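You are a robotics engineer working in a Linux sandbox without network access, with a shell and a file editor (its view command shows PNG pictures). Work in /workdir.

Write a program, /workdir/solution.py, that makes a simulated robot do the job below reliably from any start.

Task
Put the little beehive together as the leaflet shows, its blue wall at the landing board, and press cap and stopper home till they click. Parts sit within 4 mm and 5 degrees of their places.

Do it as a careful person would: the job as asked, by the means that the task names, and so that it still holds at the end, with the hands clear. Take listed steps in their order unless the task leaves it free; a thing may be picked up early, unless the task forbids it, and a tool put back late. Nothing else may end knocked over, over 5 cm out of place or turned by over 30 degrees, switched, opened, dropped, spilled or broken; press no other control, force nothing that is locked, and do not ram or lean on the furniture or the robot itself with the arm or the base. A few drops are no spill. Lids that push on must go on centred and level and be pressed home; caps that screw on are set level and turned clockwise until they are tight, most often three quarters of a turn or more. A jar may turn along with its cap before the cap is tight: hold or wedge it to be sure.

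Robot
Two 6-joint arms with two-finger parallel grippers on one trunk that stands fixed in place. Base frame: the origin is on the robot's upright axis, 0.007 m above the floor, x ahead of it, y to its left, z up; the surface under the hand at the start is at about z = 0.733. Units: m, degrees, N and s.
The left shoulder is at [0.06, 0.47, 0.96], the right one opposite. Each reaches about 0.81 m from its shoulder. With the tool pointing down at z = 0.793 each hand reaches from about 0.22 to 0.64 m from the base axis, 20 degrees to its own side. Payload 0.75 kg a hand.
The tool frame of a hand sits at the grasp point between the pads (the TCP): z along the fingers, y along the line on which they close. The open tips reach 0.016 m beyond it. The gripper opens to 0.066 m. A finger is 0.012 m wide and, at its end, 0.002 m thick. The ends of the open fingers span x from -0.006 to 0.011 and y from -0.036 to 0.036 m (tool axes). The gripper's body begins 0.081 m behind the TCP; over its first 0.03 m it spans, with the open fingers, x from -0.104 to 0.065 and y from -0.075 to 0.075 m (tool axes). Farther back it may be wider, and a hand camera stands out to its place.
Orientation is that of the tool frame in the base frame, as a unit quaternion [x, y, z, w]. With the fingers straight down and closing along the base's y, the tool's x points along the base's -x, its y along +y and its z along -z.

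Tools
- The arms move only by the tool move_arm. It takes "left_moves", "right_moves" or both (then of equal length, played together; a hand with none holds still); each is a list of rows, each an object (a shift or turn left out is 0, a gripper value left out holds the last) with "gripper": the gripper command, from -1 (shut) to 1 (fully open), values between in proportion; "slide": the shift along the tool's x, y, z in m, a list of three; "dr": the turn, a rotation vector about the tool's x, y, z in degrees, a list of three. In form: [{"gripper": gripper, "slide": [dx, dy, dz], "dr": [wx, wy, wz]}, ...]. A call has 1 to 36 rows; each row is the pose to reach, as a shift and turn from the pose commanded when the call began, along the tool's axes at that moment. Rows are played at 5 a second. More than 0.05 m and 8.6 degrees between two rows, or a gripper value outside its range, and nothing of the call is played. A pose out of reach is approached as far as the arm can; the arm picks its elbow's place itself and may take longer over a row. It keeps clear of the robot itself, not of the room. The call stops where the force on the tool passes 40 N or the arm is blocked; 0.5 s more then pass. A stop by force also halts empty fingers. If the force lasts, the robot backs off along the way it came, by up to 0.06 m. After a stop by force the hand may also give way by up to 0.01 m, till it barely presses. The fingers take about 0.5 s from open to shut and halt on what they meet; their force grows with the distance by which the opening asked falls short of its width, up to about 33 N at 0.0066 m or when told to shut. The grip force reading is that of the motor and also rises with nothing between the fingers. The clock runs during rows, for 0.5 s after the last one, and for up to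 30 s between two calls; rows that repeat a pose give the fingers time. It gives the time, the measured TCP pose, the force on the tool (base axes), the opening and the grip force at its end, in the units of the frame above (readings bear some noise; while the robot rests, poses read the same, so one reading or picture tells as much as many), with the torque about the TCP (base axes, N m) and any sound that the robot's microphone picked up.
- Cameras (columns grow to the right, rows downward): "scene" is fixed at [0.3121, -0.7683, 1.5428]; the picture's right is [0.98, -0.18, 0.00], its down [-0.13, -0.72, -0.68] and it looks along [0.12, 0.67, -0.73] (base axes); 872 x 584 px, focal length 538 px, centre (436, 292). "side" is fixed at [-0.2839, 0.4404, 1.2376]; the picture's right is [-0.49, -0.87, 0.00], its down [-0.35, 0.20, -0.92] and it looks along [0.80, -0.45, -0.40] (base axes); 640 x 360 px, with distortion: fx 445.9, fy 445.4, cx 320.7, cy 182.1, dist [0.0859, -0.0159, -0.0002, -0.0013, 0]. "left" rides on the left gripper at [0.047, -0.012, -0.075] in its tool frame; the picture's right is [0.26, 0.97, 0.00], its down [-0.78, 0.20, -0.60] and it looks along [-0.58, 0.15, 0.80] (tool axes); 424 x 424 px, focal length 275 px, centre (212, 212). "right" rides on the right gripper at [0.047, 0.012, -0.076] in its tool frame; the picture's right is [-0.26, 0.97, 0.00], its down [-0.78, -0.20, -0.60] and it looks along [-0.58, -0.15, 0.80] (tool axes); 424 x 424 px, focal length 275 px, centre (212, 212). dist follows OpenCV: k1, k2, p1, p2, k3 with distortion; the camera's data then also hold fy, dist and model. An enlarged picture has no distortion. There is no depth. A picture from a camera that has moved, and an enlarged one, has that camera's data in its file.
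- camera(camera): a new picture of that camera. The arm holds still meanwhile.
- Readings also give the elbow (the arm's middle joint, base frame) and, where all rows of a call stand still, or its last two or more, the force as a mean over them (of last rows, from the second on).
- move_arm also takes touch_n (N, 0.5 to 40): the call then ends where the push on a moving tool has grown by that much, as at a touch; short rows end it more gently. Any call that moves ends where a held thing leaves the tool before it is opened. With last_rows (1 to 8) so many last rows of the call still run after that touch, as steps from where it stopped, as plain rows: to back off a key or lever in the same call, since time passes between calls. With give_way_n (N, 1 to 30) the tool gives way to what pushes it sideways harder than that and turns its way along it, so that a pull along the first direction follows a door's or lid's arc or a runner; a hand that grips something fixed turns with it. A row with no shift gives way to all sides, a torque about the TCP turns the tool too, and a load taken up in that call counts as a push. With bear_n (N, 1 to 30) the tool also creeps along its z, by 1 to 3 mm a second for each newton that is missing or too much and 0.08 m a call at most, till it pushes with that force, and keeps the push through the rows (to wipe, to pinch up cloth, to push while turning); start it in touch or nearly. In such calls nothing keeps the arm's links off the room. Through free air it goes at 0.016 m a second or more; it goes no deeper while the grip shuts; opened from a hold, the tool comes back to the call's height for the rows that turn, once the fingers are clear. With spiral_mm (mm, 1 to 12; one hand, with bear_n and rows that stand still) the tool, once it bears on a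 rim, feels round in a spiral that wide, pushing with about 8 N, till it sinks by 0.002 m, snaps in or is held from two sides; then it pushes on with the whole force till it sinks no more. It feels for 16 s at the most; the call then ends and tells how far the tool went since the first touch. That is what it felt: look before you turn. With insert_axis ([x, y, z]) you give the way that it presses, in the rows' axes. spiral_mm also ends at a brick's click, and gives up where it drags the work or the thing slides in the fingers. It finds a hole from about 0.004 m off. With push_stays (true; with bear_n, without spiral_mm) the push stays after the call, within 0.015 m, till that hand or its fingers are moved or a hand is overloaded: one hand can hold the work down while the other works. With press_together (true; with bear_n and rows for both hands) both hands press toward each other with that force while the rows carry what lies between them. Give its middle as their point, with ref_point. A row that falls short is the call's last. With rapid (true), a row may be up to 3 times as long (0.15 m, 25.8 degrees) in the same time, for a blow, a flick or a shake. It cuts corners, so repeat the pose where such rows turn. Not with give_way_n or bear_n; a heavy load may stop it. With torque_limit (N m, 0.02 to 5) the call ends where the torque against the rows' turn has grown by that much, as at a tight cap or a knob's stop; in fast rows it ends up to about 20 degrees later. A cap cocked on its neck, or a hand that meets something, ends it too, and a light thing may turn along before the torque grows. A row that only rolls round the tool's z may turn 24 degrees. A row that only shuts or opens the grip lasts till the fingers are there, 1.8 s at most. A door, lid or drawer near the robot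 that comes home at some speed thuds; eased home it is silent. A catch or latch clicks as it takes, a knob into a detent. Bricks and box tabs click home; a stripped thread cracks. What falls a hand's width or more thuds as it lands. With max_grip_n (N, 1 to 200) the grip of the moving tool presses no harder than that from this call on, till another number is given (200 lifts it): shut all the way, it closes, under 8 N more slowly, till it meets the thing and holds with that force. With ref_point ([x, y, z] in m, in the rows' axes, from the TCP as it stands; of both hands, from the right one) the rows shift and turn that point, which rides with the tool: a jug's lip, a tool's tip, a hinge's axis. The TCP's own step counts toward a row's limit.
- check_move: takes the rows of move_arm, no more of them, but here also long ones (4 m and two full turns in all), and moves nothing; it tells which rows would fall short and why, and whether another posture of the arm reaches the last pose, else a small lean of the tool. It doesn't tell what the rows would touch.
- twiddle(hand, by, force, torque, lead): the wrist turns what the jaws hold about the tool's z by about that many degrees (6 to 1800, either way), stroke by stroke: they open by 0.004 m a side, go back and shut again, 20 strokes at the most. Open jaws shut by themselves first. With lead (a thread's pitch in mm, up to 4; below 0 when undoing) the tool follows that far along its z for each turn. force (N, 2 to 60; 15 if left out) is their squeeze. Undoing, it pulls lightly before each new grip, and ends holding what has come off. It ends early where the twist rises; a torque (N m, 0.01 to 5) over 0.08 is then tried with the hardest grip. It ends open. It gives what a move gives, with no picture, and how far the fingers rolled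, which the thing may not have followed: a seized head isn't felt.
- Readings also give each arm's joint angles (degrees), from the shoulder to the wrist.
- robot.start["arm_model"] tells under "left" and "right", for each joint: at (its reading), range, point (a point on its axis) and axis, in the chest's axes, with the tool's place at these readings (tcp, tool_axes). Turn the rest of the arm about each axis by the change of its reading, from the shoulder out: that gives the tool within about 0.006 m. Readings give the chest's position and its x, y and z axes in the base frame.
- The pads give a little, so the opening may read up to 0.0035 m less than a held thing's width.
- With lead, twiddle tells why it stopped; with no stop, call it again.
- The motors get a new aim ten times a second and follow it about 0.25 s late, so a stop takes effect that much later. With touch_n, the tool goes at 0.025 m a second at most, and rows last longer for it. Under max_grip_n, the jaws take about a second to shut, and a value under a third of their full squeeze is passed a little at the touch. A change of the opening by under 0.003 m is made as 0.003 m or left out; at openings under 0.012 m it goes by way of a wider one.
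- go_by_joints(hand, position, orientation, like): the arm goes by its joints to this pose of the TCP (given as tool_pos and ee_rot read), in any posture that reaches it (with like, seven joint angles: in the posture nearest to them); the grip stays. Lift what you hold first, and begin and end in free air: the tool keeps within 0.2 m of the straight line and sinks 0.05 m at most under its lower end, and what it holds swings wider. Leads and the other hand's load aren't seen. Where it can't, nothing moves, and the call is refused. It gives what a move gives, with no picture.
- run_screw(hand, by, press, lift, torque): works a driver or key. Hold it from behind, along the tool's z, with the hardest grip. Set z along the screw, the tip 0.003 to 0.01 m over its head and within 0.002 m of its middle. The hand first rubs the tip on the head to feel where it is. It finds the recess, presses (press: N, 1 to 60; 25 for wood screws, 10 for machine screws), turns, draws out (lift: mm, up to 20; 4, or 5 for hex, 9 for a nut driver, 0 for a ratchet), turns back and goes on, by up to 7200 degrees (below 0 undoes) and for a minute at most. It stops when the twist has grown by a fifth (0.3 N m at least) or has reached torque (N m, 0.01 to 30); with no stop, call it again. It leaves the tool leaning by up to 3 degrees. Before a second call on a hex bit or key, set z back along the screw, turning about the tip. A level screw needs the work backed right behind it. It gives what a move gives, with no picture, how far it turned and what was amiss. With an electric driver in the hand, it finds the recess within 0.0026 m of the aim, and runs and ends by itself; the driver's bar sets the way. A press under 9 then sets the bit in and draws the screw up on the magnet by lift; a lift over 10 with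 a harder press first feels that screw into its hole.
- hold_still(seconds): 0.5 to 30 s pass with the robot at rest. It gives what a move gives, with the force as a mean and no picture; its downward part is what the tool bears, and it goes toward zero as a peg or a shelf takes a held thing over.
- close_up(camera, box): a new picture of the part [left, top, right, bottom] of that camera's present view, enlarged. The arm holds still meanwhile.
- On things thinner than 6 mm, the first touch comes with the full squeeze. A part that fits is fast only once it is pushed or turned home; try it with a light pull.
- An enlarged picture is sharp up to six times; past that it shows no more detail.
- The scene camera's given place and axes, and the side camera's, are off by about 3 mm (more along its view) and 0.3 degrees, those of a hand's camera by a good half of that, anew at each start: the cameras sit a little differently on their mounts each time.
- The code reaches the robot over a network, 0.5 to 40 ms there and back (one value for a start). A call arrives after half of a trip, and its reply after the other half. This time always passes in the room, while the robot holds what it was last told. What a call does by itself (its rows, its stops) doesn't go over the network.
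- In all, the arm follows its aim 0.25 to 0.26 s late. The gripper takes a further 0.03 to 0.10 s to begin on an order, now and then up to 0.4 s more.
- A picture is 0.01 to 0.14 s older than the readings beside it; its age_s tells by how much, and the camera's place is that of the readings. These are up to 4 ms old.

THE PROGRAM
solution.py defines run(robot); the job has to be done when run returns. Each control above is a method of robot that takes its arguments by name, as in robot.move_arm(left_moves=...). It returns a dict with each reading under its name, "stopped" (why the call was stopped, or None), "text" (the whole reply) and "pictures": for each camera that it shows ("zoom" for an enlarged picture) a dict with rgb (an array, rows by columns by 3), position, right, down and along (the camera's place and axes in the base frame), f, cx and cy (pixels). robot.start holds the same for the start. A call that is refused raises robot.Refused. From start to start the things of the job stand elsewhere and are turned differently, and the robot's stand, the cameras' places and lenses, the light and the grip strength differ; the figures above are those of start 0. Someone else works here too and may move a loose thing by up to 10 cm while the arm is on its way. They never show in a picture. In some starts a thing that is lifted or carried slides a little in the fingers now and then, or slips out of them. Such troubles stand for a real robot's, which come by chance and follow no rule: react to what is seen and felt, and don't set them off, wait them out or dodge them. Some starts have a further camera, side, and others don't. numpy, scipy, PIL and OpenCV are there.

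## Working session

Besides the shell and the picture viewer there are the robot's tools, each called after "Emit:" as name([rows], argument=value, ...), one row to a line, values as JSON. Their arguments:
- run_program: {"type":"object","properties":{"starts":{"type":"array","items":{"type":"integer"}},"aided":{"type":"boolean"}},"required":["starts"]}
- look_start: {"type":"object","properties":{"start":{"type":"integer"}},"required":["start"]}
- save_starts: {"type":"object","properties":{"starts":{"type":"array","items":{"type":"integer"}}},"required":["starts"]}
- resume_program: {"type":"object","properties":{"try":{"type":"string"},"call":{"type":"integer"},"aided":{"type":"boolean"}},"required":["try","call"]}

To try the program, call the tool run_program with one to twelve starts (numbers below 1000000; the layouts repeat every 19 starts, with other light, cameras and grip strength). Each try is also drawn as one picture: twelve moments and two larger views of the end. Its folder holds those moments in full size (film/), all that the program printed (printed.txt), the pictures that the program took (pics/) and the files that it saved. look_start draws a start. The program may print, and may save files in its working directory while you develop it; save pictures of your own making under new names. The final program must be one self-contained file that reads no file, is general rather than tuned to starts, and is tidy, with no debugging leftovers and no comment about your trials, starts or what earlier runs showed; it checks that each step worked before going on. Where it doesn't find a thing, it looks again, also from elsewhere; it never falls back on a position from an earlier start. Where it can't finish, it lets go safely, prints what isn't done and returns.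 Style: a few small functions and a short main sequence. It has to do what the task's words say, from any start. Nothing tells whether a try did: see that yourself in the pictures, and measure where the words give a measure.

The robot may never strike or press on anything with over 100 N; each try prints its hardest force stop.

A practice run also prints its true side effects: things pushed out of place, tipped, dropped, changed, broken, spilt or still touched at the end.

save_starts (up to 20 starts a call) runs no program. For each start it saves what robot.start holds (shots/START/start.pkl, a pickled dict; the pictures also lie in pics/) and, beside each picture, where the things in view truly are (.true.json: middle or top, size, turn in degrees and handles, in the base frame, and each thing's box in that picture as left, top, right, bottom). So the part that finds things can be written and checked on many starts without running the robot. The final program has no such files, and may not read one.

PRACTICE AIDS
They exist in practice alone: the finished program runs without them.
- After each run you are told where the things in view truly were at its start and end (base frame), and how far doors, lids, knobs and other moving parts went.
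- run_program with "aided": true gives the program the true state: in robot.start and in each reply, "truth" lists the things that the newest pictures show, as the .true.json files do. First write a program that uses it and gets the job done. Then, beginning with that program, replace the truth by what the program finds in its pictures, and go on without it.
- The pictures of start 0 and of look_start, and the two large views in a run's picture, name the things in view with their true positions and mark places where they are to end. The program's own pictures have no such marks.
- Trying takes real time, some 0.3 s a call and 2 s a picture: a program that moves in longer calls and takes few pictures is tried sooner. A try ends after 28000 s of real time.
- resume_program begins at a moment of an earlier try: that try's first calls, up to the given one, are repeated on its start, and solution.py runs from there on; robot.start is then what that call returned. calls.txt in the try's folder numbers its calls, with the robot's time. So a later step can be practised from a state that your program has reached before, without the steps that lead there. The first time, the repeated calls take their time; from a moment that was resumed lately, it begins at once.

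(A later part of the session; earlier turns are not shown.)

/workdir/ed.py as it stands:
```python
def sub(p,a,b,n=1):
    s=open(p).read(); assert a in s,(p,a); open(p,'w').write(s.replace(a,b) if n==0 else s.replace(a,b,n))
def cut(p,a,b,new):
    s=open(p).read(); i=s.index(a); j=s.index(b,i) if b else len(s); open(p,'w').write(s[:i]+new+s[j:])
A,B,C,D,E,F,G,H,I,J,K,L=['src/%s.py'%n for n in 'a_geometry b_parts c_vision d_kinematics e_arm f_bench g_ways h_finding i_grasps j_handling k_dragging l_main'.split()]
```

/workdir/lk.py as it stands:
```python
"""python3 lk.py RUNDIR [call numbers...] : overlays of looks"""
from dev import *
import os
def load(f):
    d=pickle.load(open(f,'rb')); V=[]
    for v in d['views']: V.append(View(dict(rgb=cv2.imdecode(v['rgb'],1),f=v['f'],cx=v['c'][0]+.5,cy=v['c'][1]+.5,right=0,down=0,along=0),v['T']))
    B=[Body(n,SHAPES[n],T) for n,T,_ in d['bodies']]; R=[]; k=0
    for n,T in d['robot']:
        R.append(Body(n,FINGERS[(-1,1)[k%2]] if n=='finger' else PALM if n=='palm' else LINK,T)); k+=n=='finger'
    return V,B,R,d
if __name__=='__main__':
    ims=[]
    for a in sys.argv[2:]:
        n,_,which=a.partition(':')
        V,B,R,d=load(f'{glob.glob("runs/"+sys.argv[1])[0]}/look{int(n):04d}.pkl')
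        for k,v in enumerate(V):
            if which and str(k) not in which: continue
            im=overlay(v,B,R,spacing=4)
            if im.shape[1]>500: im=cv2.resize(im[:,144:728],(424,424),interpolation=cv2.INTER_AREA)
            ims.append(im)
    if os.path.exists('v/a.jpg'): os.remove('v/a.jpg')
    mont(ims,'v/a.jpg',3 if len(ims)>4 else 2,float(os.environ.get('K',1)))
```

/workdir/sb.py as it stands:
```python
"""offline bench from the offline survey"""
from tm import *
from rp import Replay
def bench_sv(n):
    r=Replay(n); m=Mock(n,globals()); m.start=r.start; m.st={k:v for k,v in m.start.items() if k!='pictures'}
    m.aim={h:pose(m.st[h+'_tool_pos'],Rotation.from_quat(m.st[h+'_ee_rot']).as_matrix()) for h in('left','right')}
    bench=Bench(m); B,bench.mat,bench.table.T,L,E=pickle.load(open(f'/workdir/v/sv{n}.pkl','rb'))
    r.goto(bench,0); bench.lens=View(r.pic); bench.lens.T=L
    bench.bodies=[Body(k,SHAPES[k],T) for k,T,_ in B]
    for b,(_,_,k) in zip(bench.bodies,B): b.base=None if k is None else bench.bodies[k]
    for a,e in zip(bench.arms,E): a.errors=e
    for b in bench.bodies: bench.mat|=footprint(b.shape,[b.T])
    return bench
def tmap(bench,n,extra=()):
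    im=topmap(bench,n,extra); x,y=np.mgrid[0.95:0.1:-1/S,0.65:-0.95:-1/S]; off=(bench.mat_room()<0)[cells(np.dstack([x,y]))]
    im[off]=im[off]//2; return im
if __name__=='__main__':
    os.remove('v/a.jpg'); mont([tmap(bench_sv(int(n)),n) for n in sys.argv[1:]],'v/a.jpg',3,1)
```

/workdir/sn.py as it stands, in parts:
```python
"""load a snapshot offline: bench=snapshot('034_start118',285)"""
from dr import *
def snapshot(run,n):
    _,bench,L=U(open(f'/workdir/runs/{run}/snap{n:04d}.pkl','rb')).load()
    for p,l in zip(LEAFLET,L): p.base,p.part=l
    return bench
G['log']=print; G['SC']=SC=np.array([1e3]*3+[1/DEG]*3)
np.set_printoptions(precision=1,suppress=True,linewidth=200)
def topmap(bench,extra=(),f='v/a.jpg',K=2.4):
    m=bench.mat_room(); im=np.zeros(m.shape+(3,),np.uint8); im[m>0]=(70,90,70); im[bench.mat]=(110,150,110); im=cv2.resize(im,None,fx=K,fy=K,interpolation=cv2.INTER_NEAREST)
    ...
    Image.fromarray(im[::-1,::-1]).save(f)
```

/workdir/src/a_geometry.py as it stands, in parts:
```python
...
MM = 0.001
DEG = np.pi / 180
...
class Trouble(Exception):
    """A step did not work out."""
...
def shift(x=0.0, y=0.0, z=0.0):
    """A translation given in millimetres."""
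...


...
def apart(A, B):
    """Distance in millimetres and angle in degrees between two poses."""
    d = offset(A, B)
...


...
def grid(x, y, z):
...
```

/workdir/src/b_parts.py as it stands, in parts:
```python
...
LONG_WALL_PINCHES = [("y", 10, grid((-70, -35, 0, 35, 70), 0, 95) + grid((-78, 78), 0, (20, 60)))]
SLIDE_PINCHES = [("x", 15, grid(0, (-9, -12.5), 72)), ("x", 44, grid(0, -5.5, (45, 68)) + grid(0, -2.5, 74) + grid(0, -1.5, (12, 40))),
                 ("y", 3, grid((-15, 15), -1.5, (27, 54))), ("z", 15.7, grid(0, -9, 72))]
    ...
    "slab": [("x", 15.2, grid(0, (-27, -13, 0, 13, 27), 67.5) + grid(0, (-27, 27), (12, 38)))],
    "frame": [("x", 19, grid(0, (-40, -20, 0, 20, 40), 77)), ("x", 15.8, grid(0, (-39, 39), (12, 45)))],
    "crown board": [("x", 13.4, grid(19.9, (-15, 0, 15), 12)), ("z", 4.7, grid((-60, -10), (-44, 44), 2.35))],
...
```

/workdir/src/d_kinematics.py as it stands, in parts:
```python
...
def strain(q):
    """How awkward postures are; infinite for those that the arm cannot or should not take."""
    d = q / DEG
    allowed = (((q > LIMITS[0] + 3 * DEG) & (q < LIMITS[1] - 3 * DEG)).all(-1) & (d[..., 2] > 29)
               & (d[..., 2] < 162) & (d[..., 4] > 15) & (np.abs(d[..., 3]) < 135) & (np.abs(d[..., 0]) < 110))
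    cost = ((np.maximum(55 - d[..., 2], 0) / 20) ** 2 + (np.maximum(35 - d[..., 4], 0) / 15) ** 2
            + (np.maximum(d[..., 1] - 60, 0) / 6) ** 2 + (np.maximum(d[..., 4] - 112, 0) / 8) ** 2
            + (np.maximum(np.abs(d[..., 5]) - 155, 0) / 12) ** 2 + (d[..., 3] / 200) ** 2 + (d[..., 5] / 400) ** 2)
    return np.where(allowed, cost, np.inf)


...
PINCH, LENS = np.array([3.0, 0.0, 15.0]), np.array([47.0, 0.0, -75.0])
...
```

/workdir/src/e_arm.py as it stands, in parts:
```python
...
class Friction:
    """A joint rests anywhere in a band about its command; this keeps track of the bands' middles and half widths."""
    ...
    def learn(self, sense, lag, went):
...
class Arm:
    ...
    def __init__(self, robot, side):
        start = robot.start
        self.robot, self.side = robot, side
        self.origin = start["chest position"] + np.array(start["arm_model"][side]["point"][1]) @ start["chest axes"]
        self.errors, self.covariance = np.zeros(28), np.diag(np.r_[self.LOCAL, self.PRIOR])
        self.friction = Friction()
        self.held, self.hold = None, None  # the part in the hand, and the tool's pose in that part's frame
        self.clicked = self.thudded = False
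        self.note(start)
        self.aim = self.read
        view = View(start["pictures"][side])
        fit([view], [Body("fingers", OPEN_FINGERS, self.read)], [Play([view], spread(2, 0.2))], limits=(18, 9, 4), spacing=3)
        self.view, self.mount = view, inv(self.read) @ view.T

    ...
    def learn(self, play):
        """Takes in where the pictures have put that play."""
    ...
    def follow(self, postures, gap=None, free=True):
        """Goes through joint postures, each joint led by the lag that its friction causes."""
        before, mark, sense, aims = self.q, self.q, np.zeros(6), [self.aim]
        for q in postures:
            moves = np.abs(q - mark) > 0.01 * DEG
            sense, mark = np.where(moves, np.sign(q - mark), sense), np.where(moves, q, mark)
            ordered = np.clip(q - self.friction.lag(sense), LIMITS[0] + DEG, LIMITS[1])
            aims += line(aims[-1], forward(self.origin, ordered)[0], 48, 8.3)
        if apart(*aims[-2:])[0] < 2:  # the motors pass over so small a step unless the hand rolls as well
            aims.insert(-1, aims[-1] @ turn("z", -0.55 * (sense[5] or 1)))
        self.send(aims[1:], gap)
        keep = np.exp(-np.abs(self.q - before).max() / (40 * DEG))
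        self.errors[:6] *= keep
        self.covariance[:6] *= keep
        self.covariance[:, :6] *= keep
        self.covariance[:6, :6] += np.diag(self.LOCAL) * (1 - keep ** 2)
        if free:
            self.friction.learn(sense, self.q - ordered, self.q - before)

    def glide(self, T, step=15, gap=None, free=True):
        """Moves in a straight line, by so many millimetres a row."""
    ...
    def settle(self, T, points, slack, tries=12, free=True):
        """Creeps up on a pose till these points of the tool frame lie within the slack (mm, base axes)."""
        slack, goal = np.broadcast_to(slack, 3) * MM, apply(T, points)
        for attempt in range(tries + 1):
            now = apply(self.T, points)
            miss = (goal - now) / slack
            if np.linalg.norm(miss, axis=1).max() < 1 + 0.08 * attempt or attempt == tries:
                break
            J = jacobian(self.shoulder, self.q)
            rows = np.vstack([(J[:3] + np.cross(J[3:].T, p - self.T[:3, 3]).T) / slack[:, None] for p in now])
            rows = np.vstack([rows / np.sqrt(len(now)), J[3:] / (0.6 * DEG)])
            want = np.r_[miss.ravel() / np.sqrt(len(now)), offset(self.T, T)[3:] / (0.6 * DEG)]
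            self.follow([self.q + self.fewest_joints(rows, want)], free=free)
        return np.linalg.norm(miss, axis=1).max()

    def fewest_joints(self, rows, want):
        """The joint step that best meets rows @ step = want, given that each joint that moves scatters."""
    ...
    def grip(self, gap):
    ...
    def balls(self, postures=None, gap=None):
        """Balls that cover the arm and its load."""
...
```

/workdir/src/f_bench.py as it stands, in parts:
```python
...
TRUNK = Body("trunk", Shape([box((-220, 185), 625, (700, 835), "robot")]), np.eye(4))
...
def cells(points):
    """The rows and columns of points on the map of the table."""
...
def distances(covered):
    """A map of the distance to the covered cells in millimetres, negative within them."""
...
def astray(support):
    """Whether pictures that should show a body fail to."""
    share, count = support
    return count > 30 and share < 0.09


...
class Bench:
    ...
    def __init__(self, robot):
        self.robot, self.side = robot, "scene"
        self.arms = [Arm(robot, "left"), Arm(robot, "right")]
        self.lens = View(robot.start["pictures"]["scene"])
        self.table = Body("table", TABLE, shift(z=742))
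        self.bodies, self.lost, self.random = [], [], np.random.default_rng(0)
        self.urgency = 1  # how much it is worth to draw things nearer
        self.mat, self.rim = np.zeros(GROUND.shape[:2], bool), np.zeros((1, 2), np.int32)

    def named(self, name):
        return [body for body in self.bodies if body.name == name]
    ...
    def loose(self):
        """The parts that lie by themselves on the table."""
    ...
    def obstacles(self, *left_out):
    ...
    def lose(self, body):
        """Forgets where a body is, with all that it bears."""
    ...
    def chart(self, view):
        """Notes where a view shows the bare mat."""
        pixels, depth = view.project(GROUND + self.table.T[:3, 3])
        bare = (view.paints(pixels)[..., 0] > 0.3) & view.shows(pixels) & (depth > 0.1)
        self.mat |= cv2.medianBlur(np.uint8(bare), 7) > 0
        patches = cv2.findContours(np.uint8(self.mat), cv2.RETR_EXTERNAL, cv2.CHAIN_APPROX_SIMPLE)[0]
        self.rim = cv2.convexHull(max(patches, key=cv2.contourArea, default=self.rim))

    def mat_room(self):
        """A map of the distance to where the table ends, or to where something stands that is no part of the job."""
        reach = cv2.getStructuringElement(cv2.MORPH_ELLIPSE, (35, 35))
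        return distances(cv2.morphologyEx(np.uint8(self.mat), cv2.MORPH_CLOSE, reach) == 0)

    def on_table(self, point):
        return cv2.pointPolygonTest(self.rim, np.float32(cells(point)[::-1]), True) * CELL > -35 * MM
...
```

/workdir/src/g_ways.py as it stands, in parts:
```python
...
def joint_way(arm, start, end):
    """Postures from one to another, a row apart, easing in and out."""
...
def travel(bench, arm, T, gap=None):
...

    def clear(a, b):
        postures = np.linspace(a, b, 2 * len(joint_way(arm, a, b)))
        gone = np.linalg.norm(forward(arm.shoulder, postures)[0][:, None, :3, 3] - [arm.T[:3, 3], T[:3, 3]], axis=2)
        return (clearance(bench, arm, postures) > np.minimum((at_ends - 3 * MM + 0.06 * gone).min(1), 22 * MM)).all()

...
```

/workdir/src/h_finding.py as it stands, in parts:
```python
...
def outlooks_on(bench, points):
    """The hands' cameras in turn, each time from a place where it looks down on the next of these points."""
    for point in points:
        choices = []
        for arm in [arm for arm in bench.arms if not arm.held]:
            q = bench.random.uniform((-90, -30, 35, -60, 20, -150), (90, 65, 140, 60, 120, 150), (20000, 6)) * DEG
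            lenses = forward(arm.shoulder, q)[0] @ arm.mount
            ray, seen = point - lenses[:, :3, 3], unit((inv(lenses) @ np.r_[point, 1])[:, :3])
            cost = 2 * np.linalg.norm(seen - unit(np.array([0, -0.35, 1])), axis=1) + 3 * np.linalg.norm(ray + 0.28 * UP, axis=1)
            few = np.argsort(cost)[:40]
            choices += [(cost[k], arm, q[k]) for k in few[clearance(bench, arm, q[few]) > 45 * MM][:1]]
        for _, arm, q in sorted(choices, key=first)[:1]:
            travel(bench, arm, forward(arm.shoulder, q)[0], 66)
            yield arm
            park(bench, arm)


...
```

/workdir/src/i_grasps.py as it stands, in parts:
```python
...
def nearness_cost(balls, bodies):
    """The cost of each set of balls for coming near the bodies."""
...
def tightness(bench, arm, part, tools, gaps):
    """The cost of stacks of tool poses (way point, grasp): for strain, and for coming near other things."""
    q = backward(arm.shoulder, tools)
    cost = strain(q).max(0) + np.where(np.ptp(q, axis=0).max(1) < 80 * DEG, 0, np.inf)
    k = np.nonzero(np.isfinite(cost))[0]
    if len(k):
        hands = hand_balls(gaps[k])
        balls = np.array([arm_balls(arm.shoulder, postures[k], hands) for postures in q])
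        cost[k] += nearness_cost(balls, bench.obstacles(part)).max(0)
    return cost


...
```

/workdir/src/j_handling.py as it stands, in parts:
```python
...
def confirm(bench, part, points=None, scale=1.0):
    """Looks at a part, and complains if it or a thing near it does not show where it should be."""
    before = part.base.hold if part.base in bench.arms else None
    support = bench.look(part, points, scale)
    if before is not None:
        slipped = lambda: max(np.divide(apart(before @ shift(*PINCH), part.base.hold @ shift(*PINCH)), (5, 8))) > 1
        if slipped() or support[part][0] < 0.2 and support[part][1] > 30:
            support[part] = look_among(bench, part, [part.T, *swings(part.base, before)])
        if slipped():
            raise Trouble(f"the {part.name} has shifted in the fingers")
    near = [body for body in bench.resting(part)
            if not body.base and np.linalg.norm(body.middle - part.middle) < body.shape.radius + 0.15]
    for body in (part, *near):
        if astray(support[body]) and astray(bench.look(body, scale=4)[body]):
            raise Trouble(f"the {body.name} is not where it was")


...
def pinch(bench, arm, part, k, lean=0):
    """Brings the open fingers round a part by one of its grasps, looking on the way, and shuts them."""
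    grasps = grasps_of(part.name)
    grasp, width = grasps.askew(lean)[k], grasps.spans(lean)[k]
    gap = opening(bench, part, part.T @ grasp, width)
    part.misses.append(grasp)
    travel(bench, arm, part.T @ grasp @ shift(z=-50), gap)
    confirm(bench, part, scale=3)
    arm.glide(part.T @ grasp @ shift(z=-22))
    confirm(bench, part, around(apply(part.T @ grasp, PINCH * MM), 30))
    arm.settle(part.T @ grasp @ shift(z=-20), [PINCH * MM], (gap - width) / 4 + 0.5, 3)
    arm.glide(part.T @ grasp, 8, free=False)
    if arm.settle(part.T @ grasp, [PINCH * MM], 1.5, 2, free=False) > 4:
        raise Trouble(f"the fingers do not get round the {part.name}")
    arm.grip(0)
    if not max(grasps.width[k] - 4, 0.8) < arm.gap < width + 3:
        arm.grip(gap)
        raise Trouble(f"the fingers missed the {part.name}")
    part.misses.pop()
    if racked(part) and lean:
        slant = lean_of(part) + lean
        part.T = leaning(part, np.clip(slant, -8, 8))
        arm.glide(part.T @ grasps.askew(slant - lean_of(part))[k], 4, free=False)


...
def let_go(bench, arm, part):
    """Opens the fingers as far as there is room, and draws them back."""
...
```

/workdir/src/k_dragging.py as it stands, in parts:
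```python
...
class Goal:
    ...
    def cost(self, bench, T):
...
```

```bash
cd /workdir && cat > /tmp/e.py <<'EOF'
from ed import *
# 1
sub(F,"return count > 30 and share < 0.09","return count > 30 and share < np.interp(count, (30, 200), (0.09, 0.19))")
sub(J,'''        arm.grip(gap)
        raise Trouble(f"the fingers missed''','''        arm.grip(gap)
        if len(part.misses) > 2 and part in bench.loose():
            let_go(bench, arm, part)
            bench.lose(part)
        raise Trouble(f"the fingers missed''')
# 2
sub(D,"""(d[..., 2] > 29)
               & (d[..., 2] < 162)""","""(d[..., 1] > -20) & (d[..., 2] > 29)
               & (d[..., 2] < 162)""")
sub(H,"uniform((-90, -30, 35,","uniform((-90, -15, 35,")
sub(H,"""            few = np.argsort(cost)[:40]
""","""            few = np.argsort(cost)[:40]
            few = few[bench.overhang(arm.balls(q[few])) < 20 * MM]
""")
sub(F,"""np.zeros((1, 2), np.int32)
""","""np.zeros((1, 2), np.int32)
        self.beyond = distances(~self.mat)
""")
sub(F,"""default=self.rim))
""","""default=self.rim))
        corners = np.vstack([self.rim[:, 0], np.column_stack(cells(TRUNK.corners)[::-1])])
        self.beyond = distances(cv2.fillConvexPoly(np.zeros_like(self.mat, np.uint8), cv2.convexHull(corners), 1) > 0)

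    def overhang(self, balls):
        \"\"\"How far each set of balls sticks out beyond the table and the trunk, where the room's walls may be.\"\"\"
        return (self.beyond[cells(balls)] * MM + balls[..., 3]).max(-1, initial=0)
""")
sub(G,"""
    def clear(a, b):
        postures = np.linspace(a, b, 2 * len(joint_way(arm, a, b)))
""","""    overhang = bench.overhang(arm.balls(np.array([start, end]))).max() + 25 * MM

    def clear(a, b):
        postures = np.linspace(a, b, 2 * len(joint_way(arm, a, b)))
        if bench.overhang(arm.balls(postures)).max() > overhang:
            return False
""")
sub(I,"""        cost[k] += nearness_cost(balls, bench.obstacles(part)).max(0)
""","""        cost[k] += (nearness_cost(balls, bench.obstacles(part)) + np.interp(bench.overhang(balls), (0.02, 0.1), (0, 2))).max(0)
""")
# 3
sub(E,"""            self.friction.learn(sense, self.q - ordered, self.q - before)
""","""            self.friction.learn(sense, self.q - ordered, self.q - before)
        self.short = np.clip(postures[-1] - self.q, -DEG, DEG) * (not free)
""")
sub(E,"self.follow([self.q + self.fewest_joints(rows, want)], free=free)","self.follow([self.q + self.short + self.fewest_joints(rows, want)], free=free)")
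sub(E,"""        self.friction = Friction()
""","""        self.friction, self.short = Friction(), np.zeros(6)  # by how much the joints last fell short while in touch
""")
sub(J,"[PINCH * MM], 1.5, 2, free=False)","[PINCH * MM], 1.5, 3, free=False)")
# 4
sub(J,"""        slipped = lambda: max(np.divide(apart(before @ shift(*PINCH), part.base.hold @ shift(*PINCH)), (5, 8))) > 1
        if slipped() or""","""        slipped = lambda *most: np.greater(apart(before @ shift(*PINCH), part.base.hold @ shift(*PINCH)), most).any()
        if slipped(4, 6) or""")
sub(J,"        if slipped():\n","        if slipped(8, 8):\n")
sub(B,"grid(0, (-40, -20, 0, 20, 40), 77)","grid(0, (-40, -20, 0, 20, 40), 74)")
sub(B,'("x", 15, grid(0, (-9, -12.5), 72))','("x", 15, grid(0, (-9, -12.5), 70))')
sub('sb.py',"    return bench\n","    bench.rim=cv2.convexHull(max(cv2.findContours(np.uint8(bench.mat),0,2)[0],key=cv2.contourArea)); bench.beyond=distances(cv2.fillConvexPoly(np.zeros_like(bench.mat,np.uint8),cv2.convexHull(np.vstack([bench.rim[:,0],np.column_stack(cells(TRUNK.corners)[::-1])])),1)>0)\n    return bench\n")
sub('sn.py',"    return bench\n","    if not hasattr(bench,'beyond'): bench.beyond=distances(cv2.fillConvexPoly(np.zeros_like(bench.mat,np.uint8),cv2.convexHull(np.vstack([bench.rim[:,0],np.column_stack(cells(TRUNK.corners)[::-1])])),1)>0)\n    return bench\n")
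EOF
PYTHONPATH=$PYTHONPATH:/workdir python3 /tmp/e.py && time ./mk 2 5
```

```text
missing []
missing []
real	0m51.776s
user	1m30.348s
sys	0m1.116s
```

Emit:
run_program(starts=[129,130,131,132,133,134,135])

```text
start 129: the program ran to its end; ended at 991 s after 767 calls; force stops 0; side effects: none; picture: runs/036_start129/film.png
truly, at the start (base frame, m): hive floor middle [0.597, -0.163, 0.815], turned -105.0 degrees; blue front wall middle [0.692, 0.097, 0.806], turned -120.0 degrees; white back wall middle [0.736, 0.073, 0.806], turned -120.0 degrees; end wall middle [0.652, 0.12, 0.806], turned -120.0 degrees; end wall middle [0.616, 0.141, 0.806], turned -120.0 degrees; yellow entrance slide middle [0.357, -0.018, 0.751], turned -57.0 degrees; green vent slide middle [0.544, -0.397, 0.751], turned 89.0 degrees; comb frame middle [0.514, 0.255, 0.796], turned -104.0 degrees; comb frame middle [0.503, 0.212, 0.796], turned -104.0 degrees; comb frame middle [0.493, 0.169, 0.796], turned -104.0 degrees; comb frame middle [0.482, 0.127, 0.796], turned -104.0 degrees; black feeder middle [0.471, 0.081, 0.796], turned -104.0 degrees; sugar slab middle [0.46, 0.036, 0.792], turned -104.0 degrees; crown board middle [0.335, -0.457, 0.759], turned -103.0 degrees; queen cage middle [0.612, -0.338, 0.783], turned -74.0 degrees; hive roof middle [0.557, -0.559, 0.782], turned -14.0 degrees
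truly, at the end (base frame, m): hive floor middle [0.473, -0.23, 0.815], turned -102.0 degrees; blue front wall middle [0.683, 0.205, 0.806], turned -172.0 degrees; white back wall middle [0.691, 0.155, 0.806], turned -172.0 degrees; end wall middle [0.675, 0.265, 0.806], turned -172.0 degrees; end wall middle [0.671, 0.298, 0.806], turned -172.0 degrees; yellow entrance slide middle [0.357, -0.018, 0.751], turned -57.0 degrees; green vent slide middle [0.651, -0.412, 0.751], turned 89.0 degrees; comb frame middle [0.509, 0.256, 0.796], turned -103.0 degrees; comb frame middle [0.499, 0.213, 0.796], turned -103.0 degrees; comb frame middle [0.49, 0.17, 0.796], turned -103.0 degrees; comb frame middle [0.48, 0.127, 0.796], turned -103.0 degrees; black feeder middle [0.47, 0.081, 0.796], turned -103.0 degrees; sugar slab middle [0.459, 0.037, 0.792], turned -103.0 degrees; crown board middle [0.335, -0.457, 0.759], turned -103.0 degrees; queen cage middle [0.612, -0.338, 0.783], turned -74.0 degrees; hive roof middle [0.557, -0.559, 0.782], turned -14.0 degrees
the wall rack is not where it was
the white wall is not to be seen
the white wall is not to be seen
the white wall is not to be seen
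the white wall is not to be seen
the white wall is not to be seen
the white wall is not to be seen
the white wall is not to be seen
the white wall is not to be seen
the white wall is not to be seen
missing ['white wall', 'blue wall', 'end wall']

start 130: the program ran to its end; ended at 1297 s after 1578 calls; force stops 0; side effects: none; picture: runs/036_start130/film.png
truly, at the start (base frame, m): hive floor middle [0.646, -0.142, 0.817], turned -78.0 degrees; blue front wall middle [0.641, 0.169, 0.808], turned -86.0 degrees; white back wall middle [0.691, 0.173, 0.808], turned -86.0 degrees; end wall middle [0.596, 0.166, 0.808], turned -86.0 degrees; end wall middle [0.554, 0.163, 0.808], turned -86.0 degrees; yellow entrance slide middle [0.482, -0.059, 0.752], turned 112.0 degrees; green vent slide middle [0.495, -0.192, 0.752], turned 39.0 degrees; comb frame middle [0.455, 0.308, 0.798], turned -99.0 degrees; comb frame middle [0.448, 0.265, 0.798], turned -99.0 degrees; comb frame middle [0.441, 0.221, 0.798], turned -99.0 degrees; comb frame middle [0.433, 0.178, 0.798], turned -99.0 degrees; black feeder middle [0.426, 0.132, 0.798], turned -99.0 degrees; sugar slab middle [0.418, 0.086, 0.793], turned -99.0 degrees; crown board middle [0.39, -0.422, 0.761], turned -82.0 degrees; queen cage middle [0.484, 0.02, 0.784], turned -8.0 degrees; hive roof middle [0.596, -0.453, 0.783], turned -82.0 degrees
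truly, at the end (base frame, m): hive floor middle [0.525, -0.27, 0.817], turned -85.0 degrees; blue front wall middle [0.475, -0.273, 0.832], turned -85.0 degrees; white back wall middle [0.601, -0.263, 0.832], turned 95.0 degrees; end wall middle [0.53, -0.168, 0.832], turned -175.0 degrees; end wall middle [0.546, -0.369, 0.832], turned 5.0 degrees; yellow entrance slide middle [0.461, -0.275, 0.819], turned -85.0 degrees; green vent slide middle [0.616, -0.261, 0.819], turned 95.0 degrees; comb frame middle [0.533, -0.199, 0.832], turned 95.0 degrees; comb frame middle [0.542, -0.303, 0.832], turned -85.0 degrees; comb frame middle [0.534, -0.234, 0.832], turned 95.0 degrees; comb frame middle [0.539, -0.268, 0.832], turned -85.0 degrees; black feeder middle [0.545, -0.337, 0.832], turned -85.0 degrees; sugar slab middle [0.545, -0.336, 0.831], turned -86.0 degrees; crown board middle [0.537, -0.269, 0.886], turned -86.0 degrees; queen cage middle [0.536, -0.252, 0.862], turned -51.0 degrees; hive roof middle [0.539, -0.267, 0.906], turned 95.0 degrees
the feeder has shifted in the fingers
missing []

start 131: the program ran to its end; ended at 1292 s after 1573 calls; force stops 0; side effects: none; picture: runs/036_start131/film.png
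truly, at the start (base frame, m): hive floor middle [0.521, -0.114, 0.804], turned 96.0 degrees; blue front wall middle [0.535, 0.193, 0.795], turned -106.0 degrees; white back wall middle [0.583, 0.179, 0.795], turned -106.0 degrees; end wall middle [0.491, 0.206, 0.795], turned -106.0 degrees; end wall middle [0.451, 0.218, 0.795], turned -106.0 degrees; yellow entrance slide middle [0.276, 0.047, 0.739], turned 98.0 degrees; green vent slide middle [0.389, -0.161, 0.739], turned 15.0 degrees; comb frame middle [0.302, 0.338, 0.785], turned -90.0 degrees; comb frame middle [0.303, 0.294, 0.785], turned -90.0 degrees; comb frame middle [0.303, 0.25, 0.785], turned -90.0 degrees; comb frame middle [0.303, 0.206, 0.785], turned -90.0 degrees; black feeder middle [0.303, 0.159, 0.785], turned -90.0 degrees; sugar slab middle [0.304, 0.113, 0.78], turned -90.0 degrees; crown board middle [0.423, -0.419, 0.748], turned -92.0 degrees; queen cage middle [0.316, -0.167, 0.777], turned -87.0 degrees; hive roof middle [0.633, -0.423, 0.77], turned -177.0 degrees
truly, at the end (base frame, m): hive floor middle [0.446, -0.195, 0.804], turned 91.0 degrees; blue front wall middle [0.496, -0.194, 0.819], turned 91.0 degrees; white back wall middle [0.37, -0.196, 0.819], turned -89.0 degrees; end wall middle [0.434, -0.296, 0.819], turned 1.0 degrees; end wall middle [0.432, -0.094, 0.819], turned -179.0 degrees; yellow entrance slide middle [0.51, -0.194, 0.806], turned 91.0 degrees; green vent slide middle [0.355, -0.196, 0.806], turned -89.0 degrees; comb frame middle [0.434, -0.195, 0.819], turned -89.0 degrees; comb frame middle [0.432, -0.23, 0.819], turned 91.0 degrees; comb frame middle [0.434, -0.16, 0.819], turned -89.0 degrees; comb frame middle [0.435, -0.265, 0.819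], turned 91.0 degrees; black feeder middle [0.432, -0.124, 0.819], turned -89.0 degrees; sugar slab middle [0.432, -0.124, 0.818], turned -89.0 degrees; crown board middle [0.432, -0.196, 0.873], turned 91.0 degrees; queen cage middle [0.432, -0.214, 0.849], turned -57.0 degrees; hive roof middle [0.432, -0.194, 0.893], turned -89.0 degrees
the fingers missed the green slide
the frame has shifted in the fingers
the holder is not where it was
missing []

start 132: the program ran to its end; ended at 617 s after 669 calls; force stops 0; side effects: none; picture: runs/036_start132/film.png
truly, at the start (base frame, m): hive floor middle [0.546, -0.104, 0.81], turned -125.0 degrees; blue front wall middle [0.785, 0.129, 0.801], turned -115.0 degrees; white back wall middle [0.83, 0.108, 0.801], turned -115.0 degrees; end wall middle [0.743, 0.148, 0.801], turned -115.0 degrees; end wall middle [0.705, 0.166, 0.801], turned -115.0 degrees; yellow entrance slide middle [0.435, 0.138, 0.761], turned -15.0 degrees; green vent slide middle [0.509, 0.114, 0.746], turned -2.0 degrees; comb frame middle [0.675, 0.366, 0.791], turned -125.0 degrees; comb frame middle [0.649, 0.33, 0.791], turned -125.0 degrees; comb frame middle [0.624, 0.294, 0.791], turned -125.0 degrees; comb frame middle [0.598, 0.258, 0.791], turned -125.0 degrees; black feeder middle [0.571, 0.22, 0.791], turned -125.0 degrees; sugar slab middle [0.545, 0.182, 0.786], turned -125.0 degrees; crown board middle [0.229, -0.237, 0.754], turned -113.0 degrees; queen cage middle [0.395, 0.098, 0.777], turned -177.0 degrees; hive roof middle [0.397, -0.456, 0.776], turned -148.0 degrees
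truly, at the end (base frame, m): hive floor middle [0.447, -0.223, 0.81], turned 177.0 degrees; blue front wall middle [0.45, -0.174, 0.825], turned 177.0 degrees; white back wall middle [0.444, -0.3, 0.825], turned -3.0 degrees; end wall middle [0.547, -0.241, 0.825], turned -93.0 degrees; end wall middle [0.595, -0.079, 0.759], turned -35.0 degrees; yellow entrance slide middle [0.435, 0.138, 0.761], turned -15.0 degrees; green vent slide middle [0.509, 0.114, 0.746], turned -2.0 degrees; comb frame middle [0.675, 0.366, 0.791], turned -125.0 degrees; comb frame middle [0.649, 0.33, 0.791], turned -125.0 degrees; comb frame middle [0.624, 0.294, 0.791], turned -125.0 degrees; comb frame middle [0.598, 0.258, 0.791], turned -125.0 degrees; black feeder middle [0.571, 0.22, 0.791], turned -125.0 degrees; sugar slab middle [0.545, 0.182, 0.786], turned -125.0 degrees; crown board middle [0.229, -0.237, 0.754], turned -113.0 degrees; queen cage middle [0.395, 0.098, 0.777], turned -177.0 degrees; hive roof middle [0.397, -0.456, 0.776], turned -148.0 degrees
stopped in row 7 (right hand): the held thing left the tool; the commanded pose is now the
the fingers do not get round the floor
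the fingers do not get round the end wall
the end wall is not where it was
the end wall is out of reach
the end wall is out of reach
the end wall is out of reach
the end wall is out of reach
the end wall is out of reach
the end wall is out of reach
the end wall is out of reach
the end wall is out of reach
the end wall is out of reach
missing ['end wall', 'yellow slide', 'green slide']

start 133: the program ran to its end; ended at 1496 s after 1720 calls; force stops 1, the hardest at 40 N; side effects: none; picture: runs/036_start133/film.png
truly, at the start (base frame, m): hive floor middle [0.588, -0.032, 0.799], turned -81.0 degrees; blue front wall middle [0.584, 0.265, 0.79], turned -83.0 degrees; white back wall middle [0.634, 0.272, 0.79], turned -83.0 degrees; end wall middle [0.539, 0.26, 0.79], turned -83.0 degrees; end wall middle [0.497, 0.254, 0.79], turned -83.0 degrees; yellow entrance slide middle [0.432, -0.069, 0.751], turned -85.0 degrees; green vent slide middle [0.382, -0.2, 0.735], turned 178.0 degrees; comb frame middle [0.338, 0.377, 0.78], turned -81.0 degrees; comb frame middle [0.345, 0.333, 0.78], turned -81.0 degrees; comb frame middle [0.352, 0.29, 0.78], turned -81.0 degrees; comb frame middle [0.359, 0.247, 0.78], turned -81.0 degrees; black feeder middle [0.366, 0.2, 0.78], turned -81.0 degrees; sugar slab middle [0.373, 0.155, 0.776], turned -81.0 degrees; crown board middle [0.467, -0.388, 0.743], turned -95.0 degrees; queen cage middle [0.439, 0.104, 0.767], turned 11.0 degrees; hive roof middle [0.695, -0.36, 0.766], turned -91.0 degrees
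truly, at the end (base frame, m): hive floor middle [0.469, -0.289, 0.799], turned -83.0 degrees; blue front wall middle [0.42, -0.295, 0.814], turned -83.0 degrees; white back wall middle [0.544, -0.279, 0.814], turned 97.0 degrees; end wall middle [0.47, -0.187, 0.814], turned -173.0 degrees; end wall middle [0.494, -0.388, 0.814], turned 7.0 degrees; yellow entrance slide middle [0.405, -0.297, 0.802], turned -83.0 degrees; green vent slide middle [0.559, -0.277, 0.802], turned 97.0 degrees; comb frame middle [0.483, -0.288, 0.814], turned -83.0 degrees; comb frame middle [0.477, -0.253, 0.814], turned 97.0 degrees; comb frame middle [0.486, -0.322, 0.814], turned 97.0 degrees; comb frame middle [0.473, -0.218, 0.814], turned 97.0 degrees; black feeder middle [0.492, -0.356, 0.814], turned 97.0 degrees; sugar slab middle [0.49, -0.357, 0.814], turned -83.0 degrees; crown board middle [0.482, -0.287, 0.868], turned -83.0 degrees; queen cage middle [0.48, -0.269, 0.845], turned -169.0 degrees; hive roof middle [0.483, -0.288, 0.889], turned 97.0 degrees
the feeder has shifted in the fingers
stopped in row 11 (left hand): the held thing left the tool; the commanded pose is now the
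the cap is not where it was
stopped in row 5 (right hand): the force on the tool passed its limit at 40 N (the reading
missing []

start 134: the program ran to its end; ended at 1143 s after 1447 calls; force stops 0; side effects: none; picture: runs/036_start134/film.png
truly, at the start (base frame, m): hive floor middle [0.597, 0.237, 0.817], turned -86.0 degrees; blue front wall middle [0.569, 0.512, 0.808], turned -70.0 degrees; white back wall middle [0.616, 0.529, 0.808], turned -70.0 degrees; end wall middle [0.526, 0.496, 0.808], turned -70.0 degrees; end wall middle [0.487, 0.482, 0.808], turned -70.0 degrees; yellow entrance slide middle [0.383, -0.024, 0.753], turned 63.0 degrees; green vent slide middle [0.479, 0.088, 0.753], turned -163.0 degrees; comb frame middle [0.299, 0.531, 0.798], turned -70.0 degrees; comb frame middle [0.314, 0.49, 0.798], turned -70.0 degrees; comb frame middle [0.329, 0.449, 0.798], turned -70.0 degrees; comb frame middle [0.345, 0.407, 0.798], turned -70.0 degrees; black feeder middle [0.361, 0.363, 0.798], turned -70.0 degrees; sugar slab middle [0.377, 0.32, 0.794], turned -70.0 degrees; crown board middle [0.471, -0.195, 0.761], turned -97.0 degrees; queen cage middle [0.457, 0.179, 0.785], turned 165.0 degrees; hive roof middle [0.646, -0.07, 0.784], turned -77.0 degrees
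truly, at the end (base frame, m): hive floor middle [0.507, 0.264, 0.817], turned -136.0 degrees; blue front wall middle [0.472, 0.299, 0.832], turned -136.0 degrees; white back wall middle [0.56, 0.209, 0.832], turned 44.0 degrees; end wall middle [0.588, 0.325, 0.832], turned -46.0 degrees; end wall middle [0.443, 0.184, 0.832], turned -46.0 degrees; yellow entrance slide middle [0.463, 0.31, 0.82], turned -136.0 degrees; green vent slide middle [0.571, 0.199, 0.82], turned 44.0 degrees; comb frame middle [0.516, 0.255, 0.832], turned -135.0 degrees; comb frame middle [0.541, 0.279, 0.832], turned -136.0 degrees; comb frame middle [0.491, 0.23, 0.832], turned -136.0 degrees; comb frame middle [0.567, 0.303, 0.832], turned 44.0 degrees; black feeder middle [0.467, 0.205, 0.832], turned -135.0 degrees; sugar slab middle [0.466, 0.208, 0.832], turned -135.0 degrees; crown board middle [0.516, 0.254, 0.886], turned -136.0 degrees; queen cage middle [0.529, 0.266, 0.863], turned -163.0 degrees; hive roof middle [0.648, -0.068, 0.784], turned -77.0 degrees
the roof is out of reach
the roof is out of reach
the roof is out of reach
the roof is out of reach
the roof is out of reach
the roof is out of reach
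the roof is out of reach
the roof is out of reach
the roof is out of reach
the roof is out of reach
missing ['roof']

start 135: the program ran to its end; ended at 1639 s after 1811 calls; force stops 0; side effects: none; picture: runs/036_start135/film.png
truly, at the start (base frame, m): hive floor middle [0.547, -0.325, 0.804], turned 78.0 degrees; blue front wall middle [0.633, -0.023, 0.795], turned -88.0 degrees; white back wall middle [0.683, -0.022, 0.795], turned -88.0 degrees; end wall middle [0.587, -0.025, 0.795], turned -88.0 degrees; end wall middle [0.545, -0.026, 0.795], turned -88.0 degrees; yellow entrance slide middle [0.344, -0.403, 0.74], turned 160.0 degrees; green vent slide middle [0.415, -0.266, 0.74], turned -98.0 degrees; comb frame middle [0.407, 0.186, 0.785], turned -95.0 degrees; comb frame middle [0.403, 0.142, 0.785], turned -95.0 degrees; comb frame middle [0.4, 0.098, 0.785], turned -95.0 degrees; comb frame middle [0.396, 0.055, 0.785], turned -95.0 degrees; black feeder middle [0.392, 0.008, 0.785], turned -95.0 degrees; sugar slab middle [0.388, -0.038, 0.78], turned -95.0 degrees; crown board middle [0.336, -0.582, 0.748], turned -98.0 degrees; queen cage middle [0.472, -0.154, 0.771], turned 105.0 degrees; hive roof middle [0.527, -0.672, 0.77], turned -103.0 degrees
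truly, at the end (base frame, m): hive floor middle [0.514, -0.332, 0.804], turned 70.0 degrees; blue front wall middle [0.561, -0.348, 0.819], turned 70.0 degrees; white back wall middle [0.442, -0.305, 0.819], turned -110.0 degrees; end wall middle [0.468, -0.422, 0.819], turned 160.0 degrees; end wall middle [0.535, -0.232, 0.819], turned 160.0 degrees; yellow entrance slide middle [0.574, -0.352, 0.806], turned 70.0 degrees; green vent slide middle [0.428, -0.301, 0.806], turned -110.0 degrees; comb frame middle [0.477, -0.392, 0.819], turned -109.0 degrees; comb frame middle [0.514, -0.294, 0.819], turned 70.0 degrees; comb frame middle [0.49, -0.359, 0.819], turned -110.0 degrees; comb frame middle [0.502, -0.326, 0.819], turned 70.0 degrees; black feeder middle [0.526, -0.261, 0.819], turned -109.0 degrees; sugar slab middle [0.524, -0.261, 0.818], turned -109.0 degrees; crown board middle [0.502, -0.326, 0.873], turned 70.0 degrees; queen cage middle [0.497, -0.342, 0.849], turned -145.0 degrees; hive roof middle [0.502, -0.327, 0.893], turned -110.0 degrees
the yellow slide has shifted in the fingers
the yellow slide has shifted in the fingers
the floor is not where it was
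the yellow slide has shifted in the fingers
the yellow slide is not where it was
the fingers do not get round the yellow slide
stopped in row 8 (right hand): the held thing left the tool; the commanded pose is now the
the green slide has shifted in the fingers
the roof is not where it was
missing []
```

```bash
cd /workdir; ./sm 036; for s in 129 132 134; do echo == $s; grep -E "drag plan|DRAGGED|PRINT|SET_ASIDE|pulled" runs/036_start$s/log.txt | uniq -f2 | head -32 | cut -c1-170; done
```

```text
129 0:ApApAppDp! 0:! 0:! 0:! 0:! 0:! 0:! 0:! 0:! 0:! tidy:
130 0:ApApAppDpDppmd 1:ppmd 2:ppmddd 3:ppmmd 4:pppmd 5:pmd 6:p! 6:pmmd 7:ppmd 8:ppmd 9:ppmmdd 10:ppmd 11:ppmmd 12:pmd 13:pmd 14:pmd 15:pmd 16:pmd tidy:
131 0:ApAp! 0:AppDppmd 1:ppmd 2:ppmmd 3:ppmd 4:ppppmmd 5:pppmd 6:ppmd 7:pmd 8:p! 8:pmd 9:pp! 9:pmd 10:ppmd 11:ppmd 12:pmd 13:pmd 14:pmmd 15:pmd 16:pmd tidy:
132 0:p! 0:p! 0:pDp! 0:pDpDpRDppmd 1:ppmd 2:ppmd 3:! 3:! 3:! 3:! 3:! 3:! 3:! 3:! 3:! 3:! tidy:
133 0:ApApApAppDpDppmd 1:ppmd 2:ppmd 3:ppmmd 4:pppmd 5:pppmd 6:p! 6:(thud)! 6:ppmd 7:ppmd 8:ppmd 9:ppmmd 10:ppmd 11:ppmd 12:pmmmd 13:Tpmd 14:pmmd 15:p! 15:pmd 16:pF!F 16:md tidy:
134 0:ApAppDpmd 1:pmd 2:pmd 3:pmd 4:ppmd 5:pmd 6:pmd 7:pmd 8:pmd 9:pmd 10:pmd 11:pmd 12:ppmd 13:pmd 14:pmd 15:pmd 16:T! 16:T! 16:T! 16:T! 16:T! 16:T! 16:T! 16:T! 16:T! 16:T! tidy:
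135 0:pDpmd 1:pppmd 2:pmd 3:pmd 4:pppmd! 4:ppmm!! 4:p! 4:ppmd! 4:p!R 4:pppmmmd 5:p! 5:p! 5:ppmd 6:pmd 7:pmd 8:ppmd 9:ppmdd 10:ppmd 11:pmd 12:pmd 13:pmd 14:pmmmd 15:pmd 16:p! 16:pmd tidy:pD
== 129
[109 165]    drag plan wall rack merit 6.9 from 158.3 [  4.3 117.6 -58.2] 14 of 14 try 0 59281 []
[109 169]    drag plan floor merit 19.8 from 323.8 [-131.9 -100.1   -2.1] 12 of 12 try 0 63168 ['green slide', 'stopper', 'cap']
[109 169] SET_ASIDE green slide
[142 204] SET_ASIDE stopper
[173 230] SET_ASIDE cap
[218 272]    pulled [15.   4.9  0.1] gap 27.7 lead 5.0 short (-3+5j)
[227 284]    pulled [10.5  6.5  0.6] gap 27.7 lead 8.123095048214678 short (5+1j)
[236 295]    pulled [8.2 5.5 0.1] gap 28.099999999999998 lead 4.9752937598639555 short (4-2j)
[253 313]    DRAGGED [ 7.9 33.9 -0.5  0.   0.   5.5]
[253 319]    drag plan wall rack merit 6.9 from 160.4 [  1.3 143.1 -52.4] 15 of 15 try 0 57190 []
[269 340]    pulled [-12.5   4.3   5.3] gap 10.399999999999999 lead 5.0 short (6+13j)
[277 352]    pulled [-14.5   2.7   5.9] gap 10.399999999999999 lead 16.207361610403403 short (-0+7j)
[286 364]    pulled [-12.2  -2.3   5.1] gap 10.1 lead 20.31061305258591 short (4+12j)
[295 377]    pulled [17.6 -6.4  0.5] gap 9.0 lead 25.0 short (12-3j)
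[306 393] PRINT the wall rack is not where it was
[364 495] PRINT the white wall is not to be seen
[767 1232] PRINT missing ['white wall', 'blue wall', 'end wall']
== 132
[96 167]    drag plan wall rack merit 14.3 from 277.4 [-104.8  -99.    76.1] 7 of 18 try 0 8808 []
[96 171]    drag plan floor merit 19.8 from 408.0 [-113.4 -100.9  -54.4] 17 of 17 try 0 69127 []
[107 189]    pulled [16.6 11.7  0.8] gap 27.900000000000002 lead 5.0 short (5-10j)
[113 199]    pulled [13.5  7.4  0.2] gap 27.7 lead 12.901144964383466 short (8+3j)
[121 207] PRINT stopped in row 7 (right hand): the held thing left the tool; the commanded pose is now the measured one
[129 219]    drag plan wall rack merit 15.0 from 278.3 [-93.6 -92.9  73.1] 7 of 17 try 0 6594 []
[129 222]    drag plan floor merit 19.3 from 296.8 [-88.7 -48.8 -39.9] 12 of 12 try 0 71863 []
[141 235] PRINT the fingers do not get round the floor
[149 247]    drag plan wall rack merit 13.6 from 278.6 [-115.5 -108.8   76.4] 6 of 18 try 0 8728 []
[149 251]    drag plan floor merit 17.7 from 309.3 [-90.1 -58.6 -39.8] 12 of 12 try 0 72397 []
[161 266]    pulled [17.8  7.6 -0.8] gap 27.900000000000002 lead 5.0 short (1+6j)
[167 274]    pulled [12.7  4.1 -0.1] gap 27.900000000000002 lead 1.1794960540047477 short (-2+6j)
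[176 285]    pulled [12.4  2.1  0.2] gap 27.7 lead 0.0 short (-5+9j)
[184 293]    pulled [10.4  2.1  0.1] gap 27.7 lead 0.0 short (-2+10j)
[201 308]    DRAGGED [  9.2 -14.8   0.1   0.    0.    2.4]
[201 311]    drag plan wall rack merit 14.6 from 278.8 [-98.5 -94.5  74.8] 6 of 17 try 0 6456 []
[217 327] PRINT the fingers do not get round the end wall
[225 339]    drag plan wall rack merit 13.5 from 278.8 [-113.4 -105.5   79.5] 6 of 19 try 0 9283 []
[225 342]    drag plan wall rack merit 14.4 from 278.8 [-99.8 -93.7  75.9] 6 of 18 try 0 8012 []
[242 363]    pulled [8.7 0.8 2.9] gap 12.399999999999999 lead 5.0 short (-8-18j)
[252 383]    pulled [-9.4 18.   8.8] gap 19.4 lead 20.259522492804567 short (-32-47j)
[267 401]    DRAGGED [ 28.2  23.2   0.5   0.    0.  -19.2]
[267 404]    drag plan wall rack merit 12.8 from 293.8 [-114.6 -100.    75. ] 8 of 18 try 0 6845 []
[280 419]    pulled [17.  -0.4  0.5] gap 13.299999999999999 lead 5.0 short (-11-22j)
[288 436]    pulled [-10.7  12.4   4.3] gap 12.8 lead 23.927819544827457 short (-9-2j)
[296 446]    pulled [-14.1  15.9   8.2] gap 12.8 lead 25.0 short (-9+2j)
[311 461]    DRAGGED [12.5 -4.1 -0.2  0.   0.  -3. ]
[311 464]    drag plan wall rack merit 13.0 from 157.0 [-87.5 -55.5  39. ] 10 of 11 try 1 21436 []
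[327 484]    pulled [-12.9  11.7   6.6] gap 10.6 lead 5.0 short (-12-14j)
[335 498]    pulled [15.2 -8.1 -0.4] gap 9.2 lead 18.498243415091714 short (3-9j)
[344 515]    pulled [-1.4  1.4  1.4] gap 9.0 lead 20.829311865658514 short (-11+29j)
[364 535]    DRAGGED [0.7 0.1 0.6 0.  0.  4.2]
== 134
[98 166]    drag plan floor merit 28.6 from 227.9 [-86.4  10.4 -53.1] 20 of 20 try 1 14979 ['green slide', 'cage']
[98 167] SET_ASIDE cage
[133 201] SET_ASIDE green slide
[181 255]    pulled [-13.5  13.6   2.2] gap 27.900000000000002 lead 5.0 short (-5-2j)
[190 265]    pulled [ 12.1 -11.3  -1.8] gap 27.900000000000002 lead 4.239473405443392 short (-2-8j)
[199 276]    pulled [ 8.6 -8.5 -4.2] gap 27.900000000000002 lead 3.7023186505720584 short (3-4j)
[208 287]    pulled [ 5.2 -7.5 -0.3] gap 27.900000000000002 lead 0.6735940442666603 short (5+0j)
[217 298]    pulled [ 5.4 -7.9 -0.4] gap 27.599999999999998 lead 0.0 short (8+2j)
[226 309]    pulled [ 4.7 -5.6 -1.3] gap 27.599999999999998 lead 0.0 short (7+1j)
[243 328]    DRAGGED [-7.8  5.5 -0.1  0.   0.   3.2]
[1191 1382] PRINT the roof is out of reach
[1447 1639] PRINT missing ['roof']
```

View /workdir/runs/036_start129/film.png

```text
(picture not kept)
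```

```bash
cd /workdir && ./lq 036_start129 286 366 | cut -c1-190; python3 lk.py 036_start129 520 299:012 306:012
```

```text
[286 364] pulled [-12.2 -2.3 5.1] gap 10.1 lead 20.3 short (4+12j)
[295 377] pulled [17.6 -6.4 0.5] gap 9.0 lead 25.0 short (12-3j)
[300 382] look wall rack 0.15/340 moved [-24. 85.9 0.2 0. 0. -7.6] 4 views all 0.36
[303 388] look wall rack 0.14/305 moved [-0.8 -0.5 -0.2 0. 0. 0. ] 3 views all 0.35
[306 393] look wall rack 0.15/310 moved [-0.2 -0.3 -0.1 0. 0. -0.1] 3 views all 0.35
[306 393] PRINT the wall rack is not where it was
[306 393] RECOVER
[316 410] look wall rack 0.12/245 moved [3.2 0. 0.1 0. 0. 0.7] 2 views all 0.33
[364 495] SNAP FILL 0 white wall
[364 495] PRINT the white wall is not to be seen
[364 495] RECOVERTraceback (most recent call last):
  File "/workdir/lk.py", line 15, in <module>
    V,B,R,d=load(f'{glob.glob("runs/"+sys.argv[1])[0]}/look{int(n):04d}.pkl')
            ~~~~^^^^^^^^^^^^^^^^^^^^^^^^^^^^^^^^^^^^^^^^^^^^^^^^^^^^^^^^^^^^^
  File "/workdir/lk.py", line 5, in load
    d=pickle.load(open(f,'rb')); V=[]
                  ~~~~^^^^^^^^
FileNotFoundError: [Errno 2] No such file or directory: 'runs/036_start129/look0299.pkl'
```

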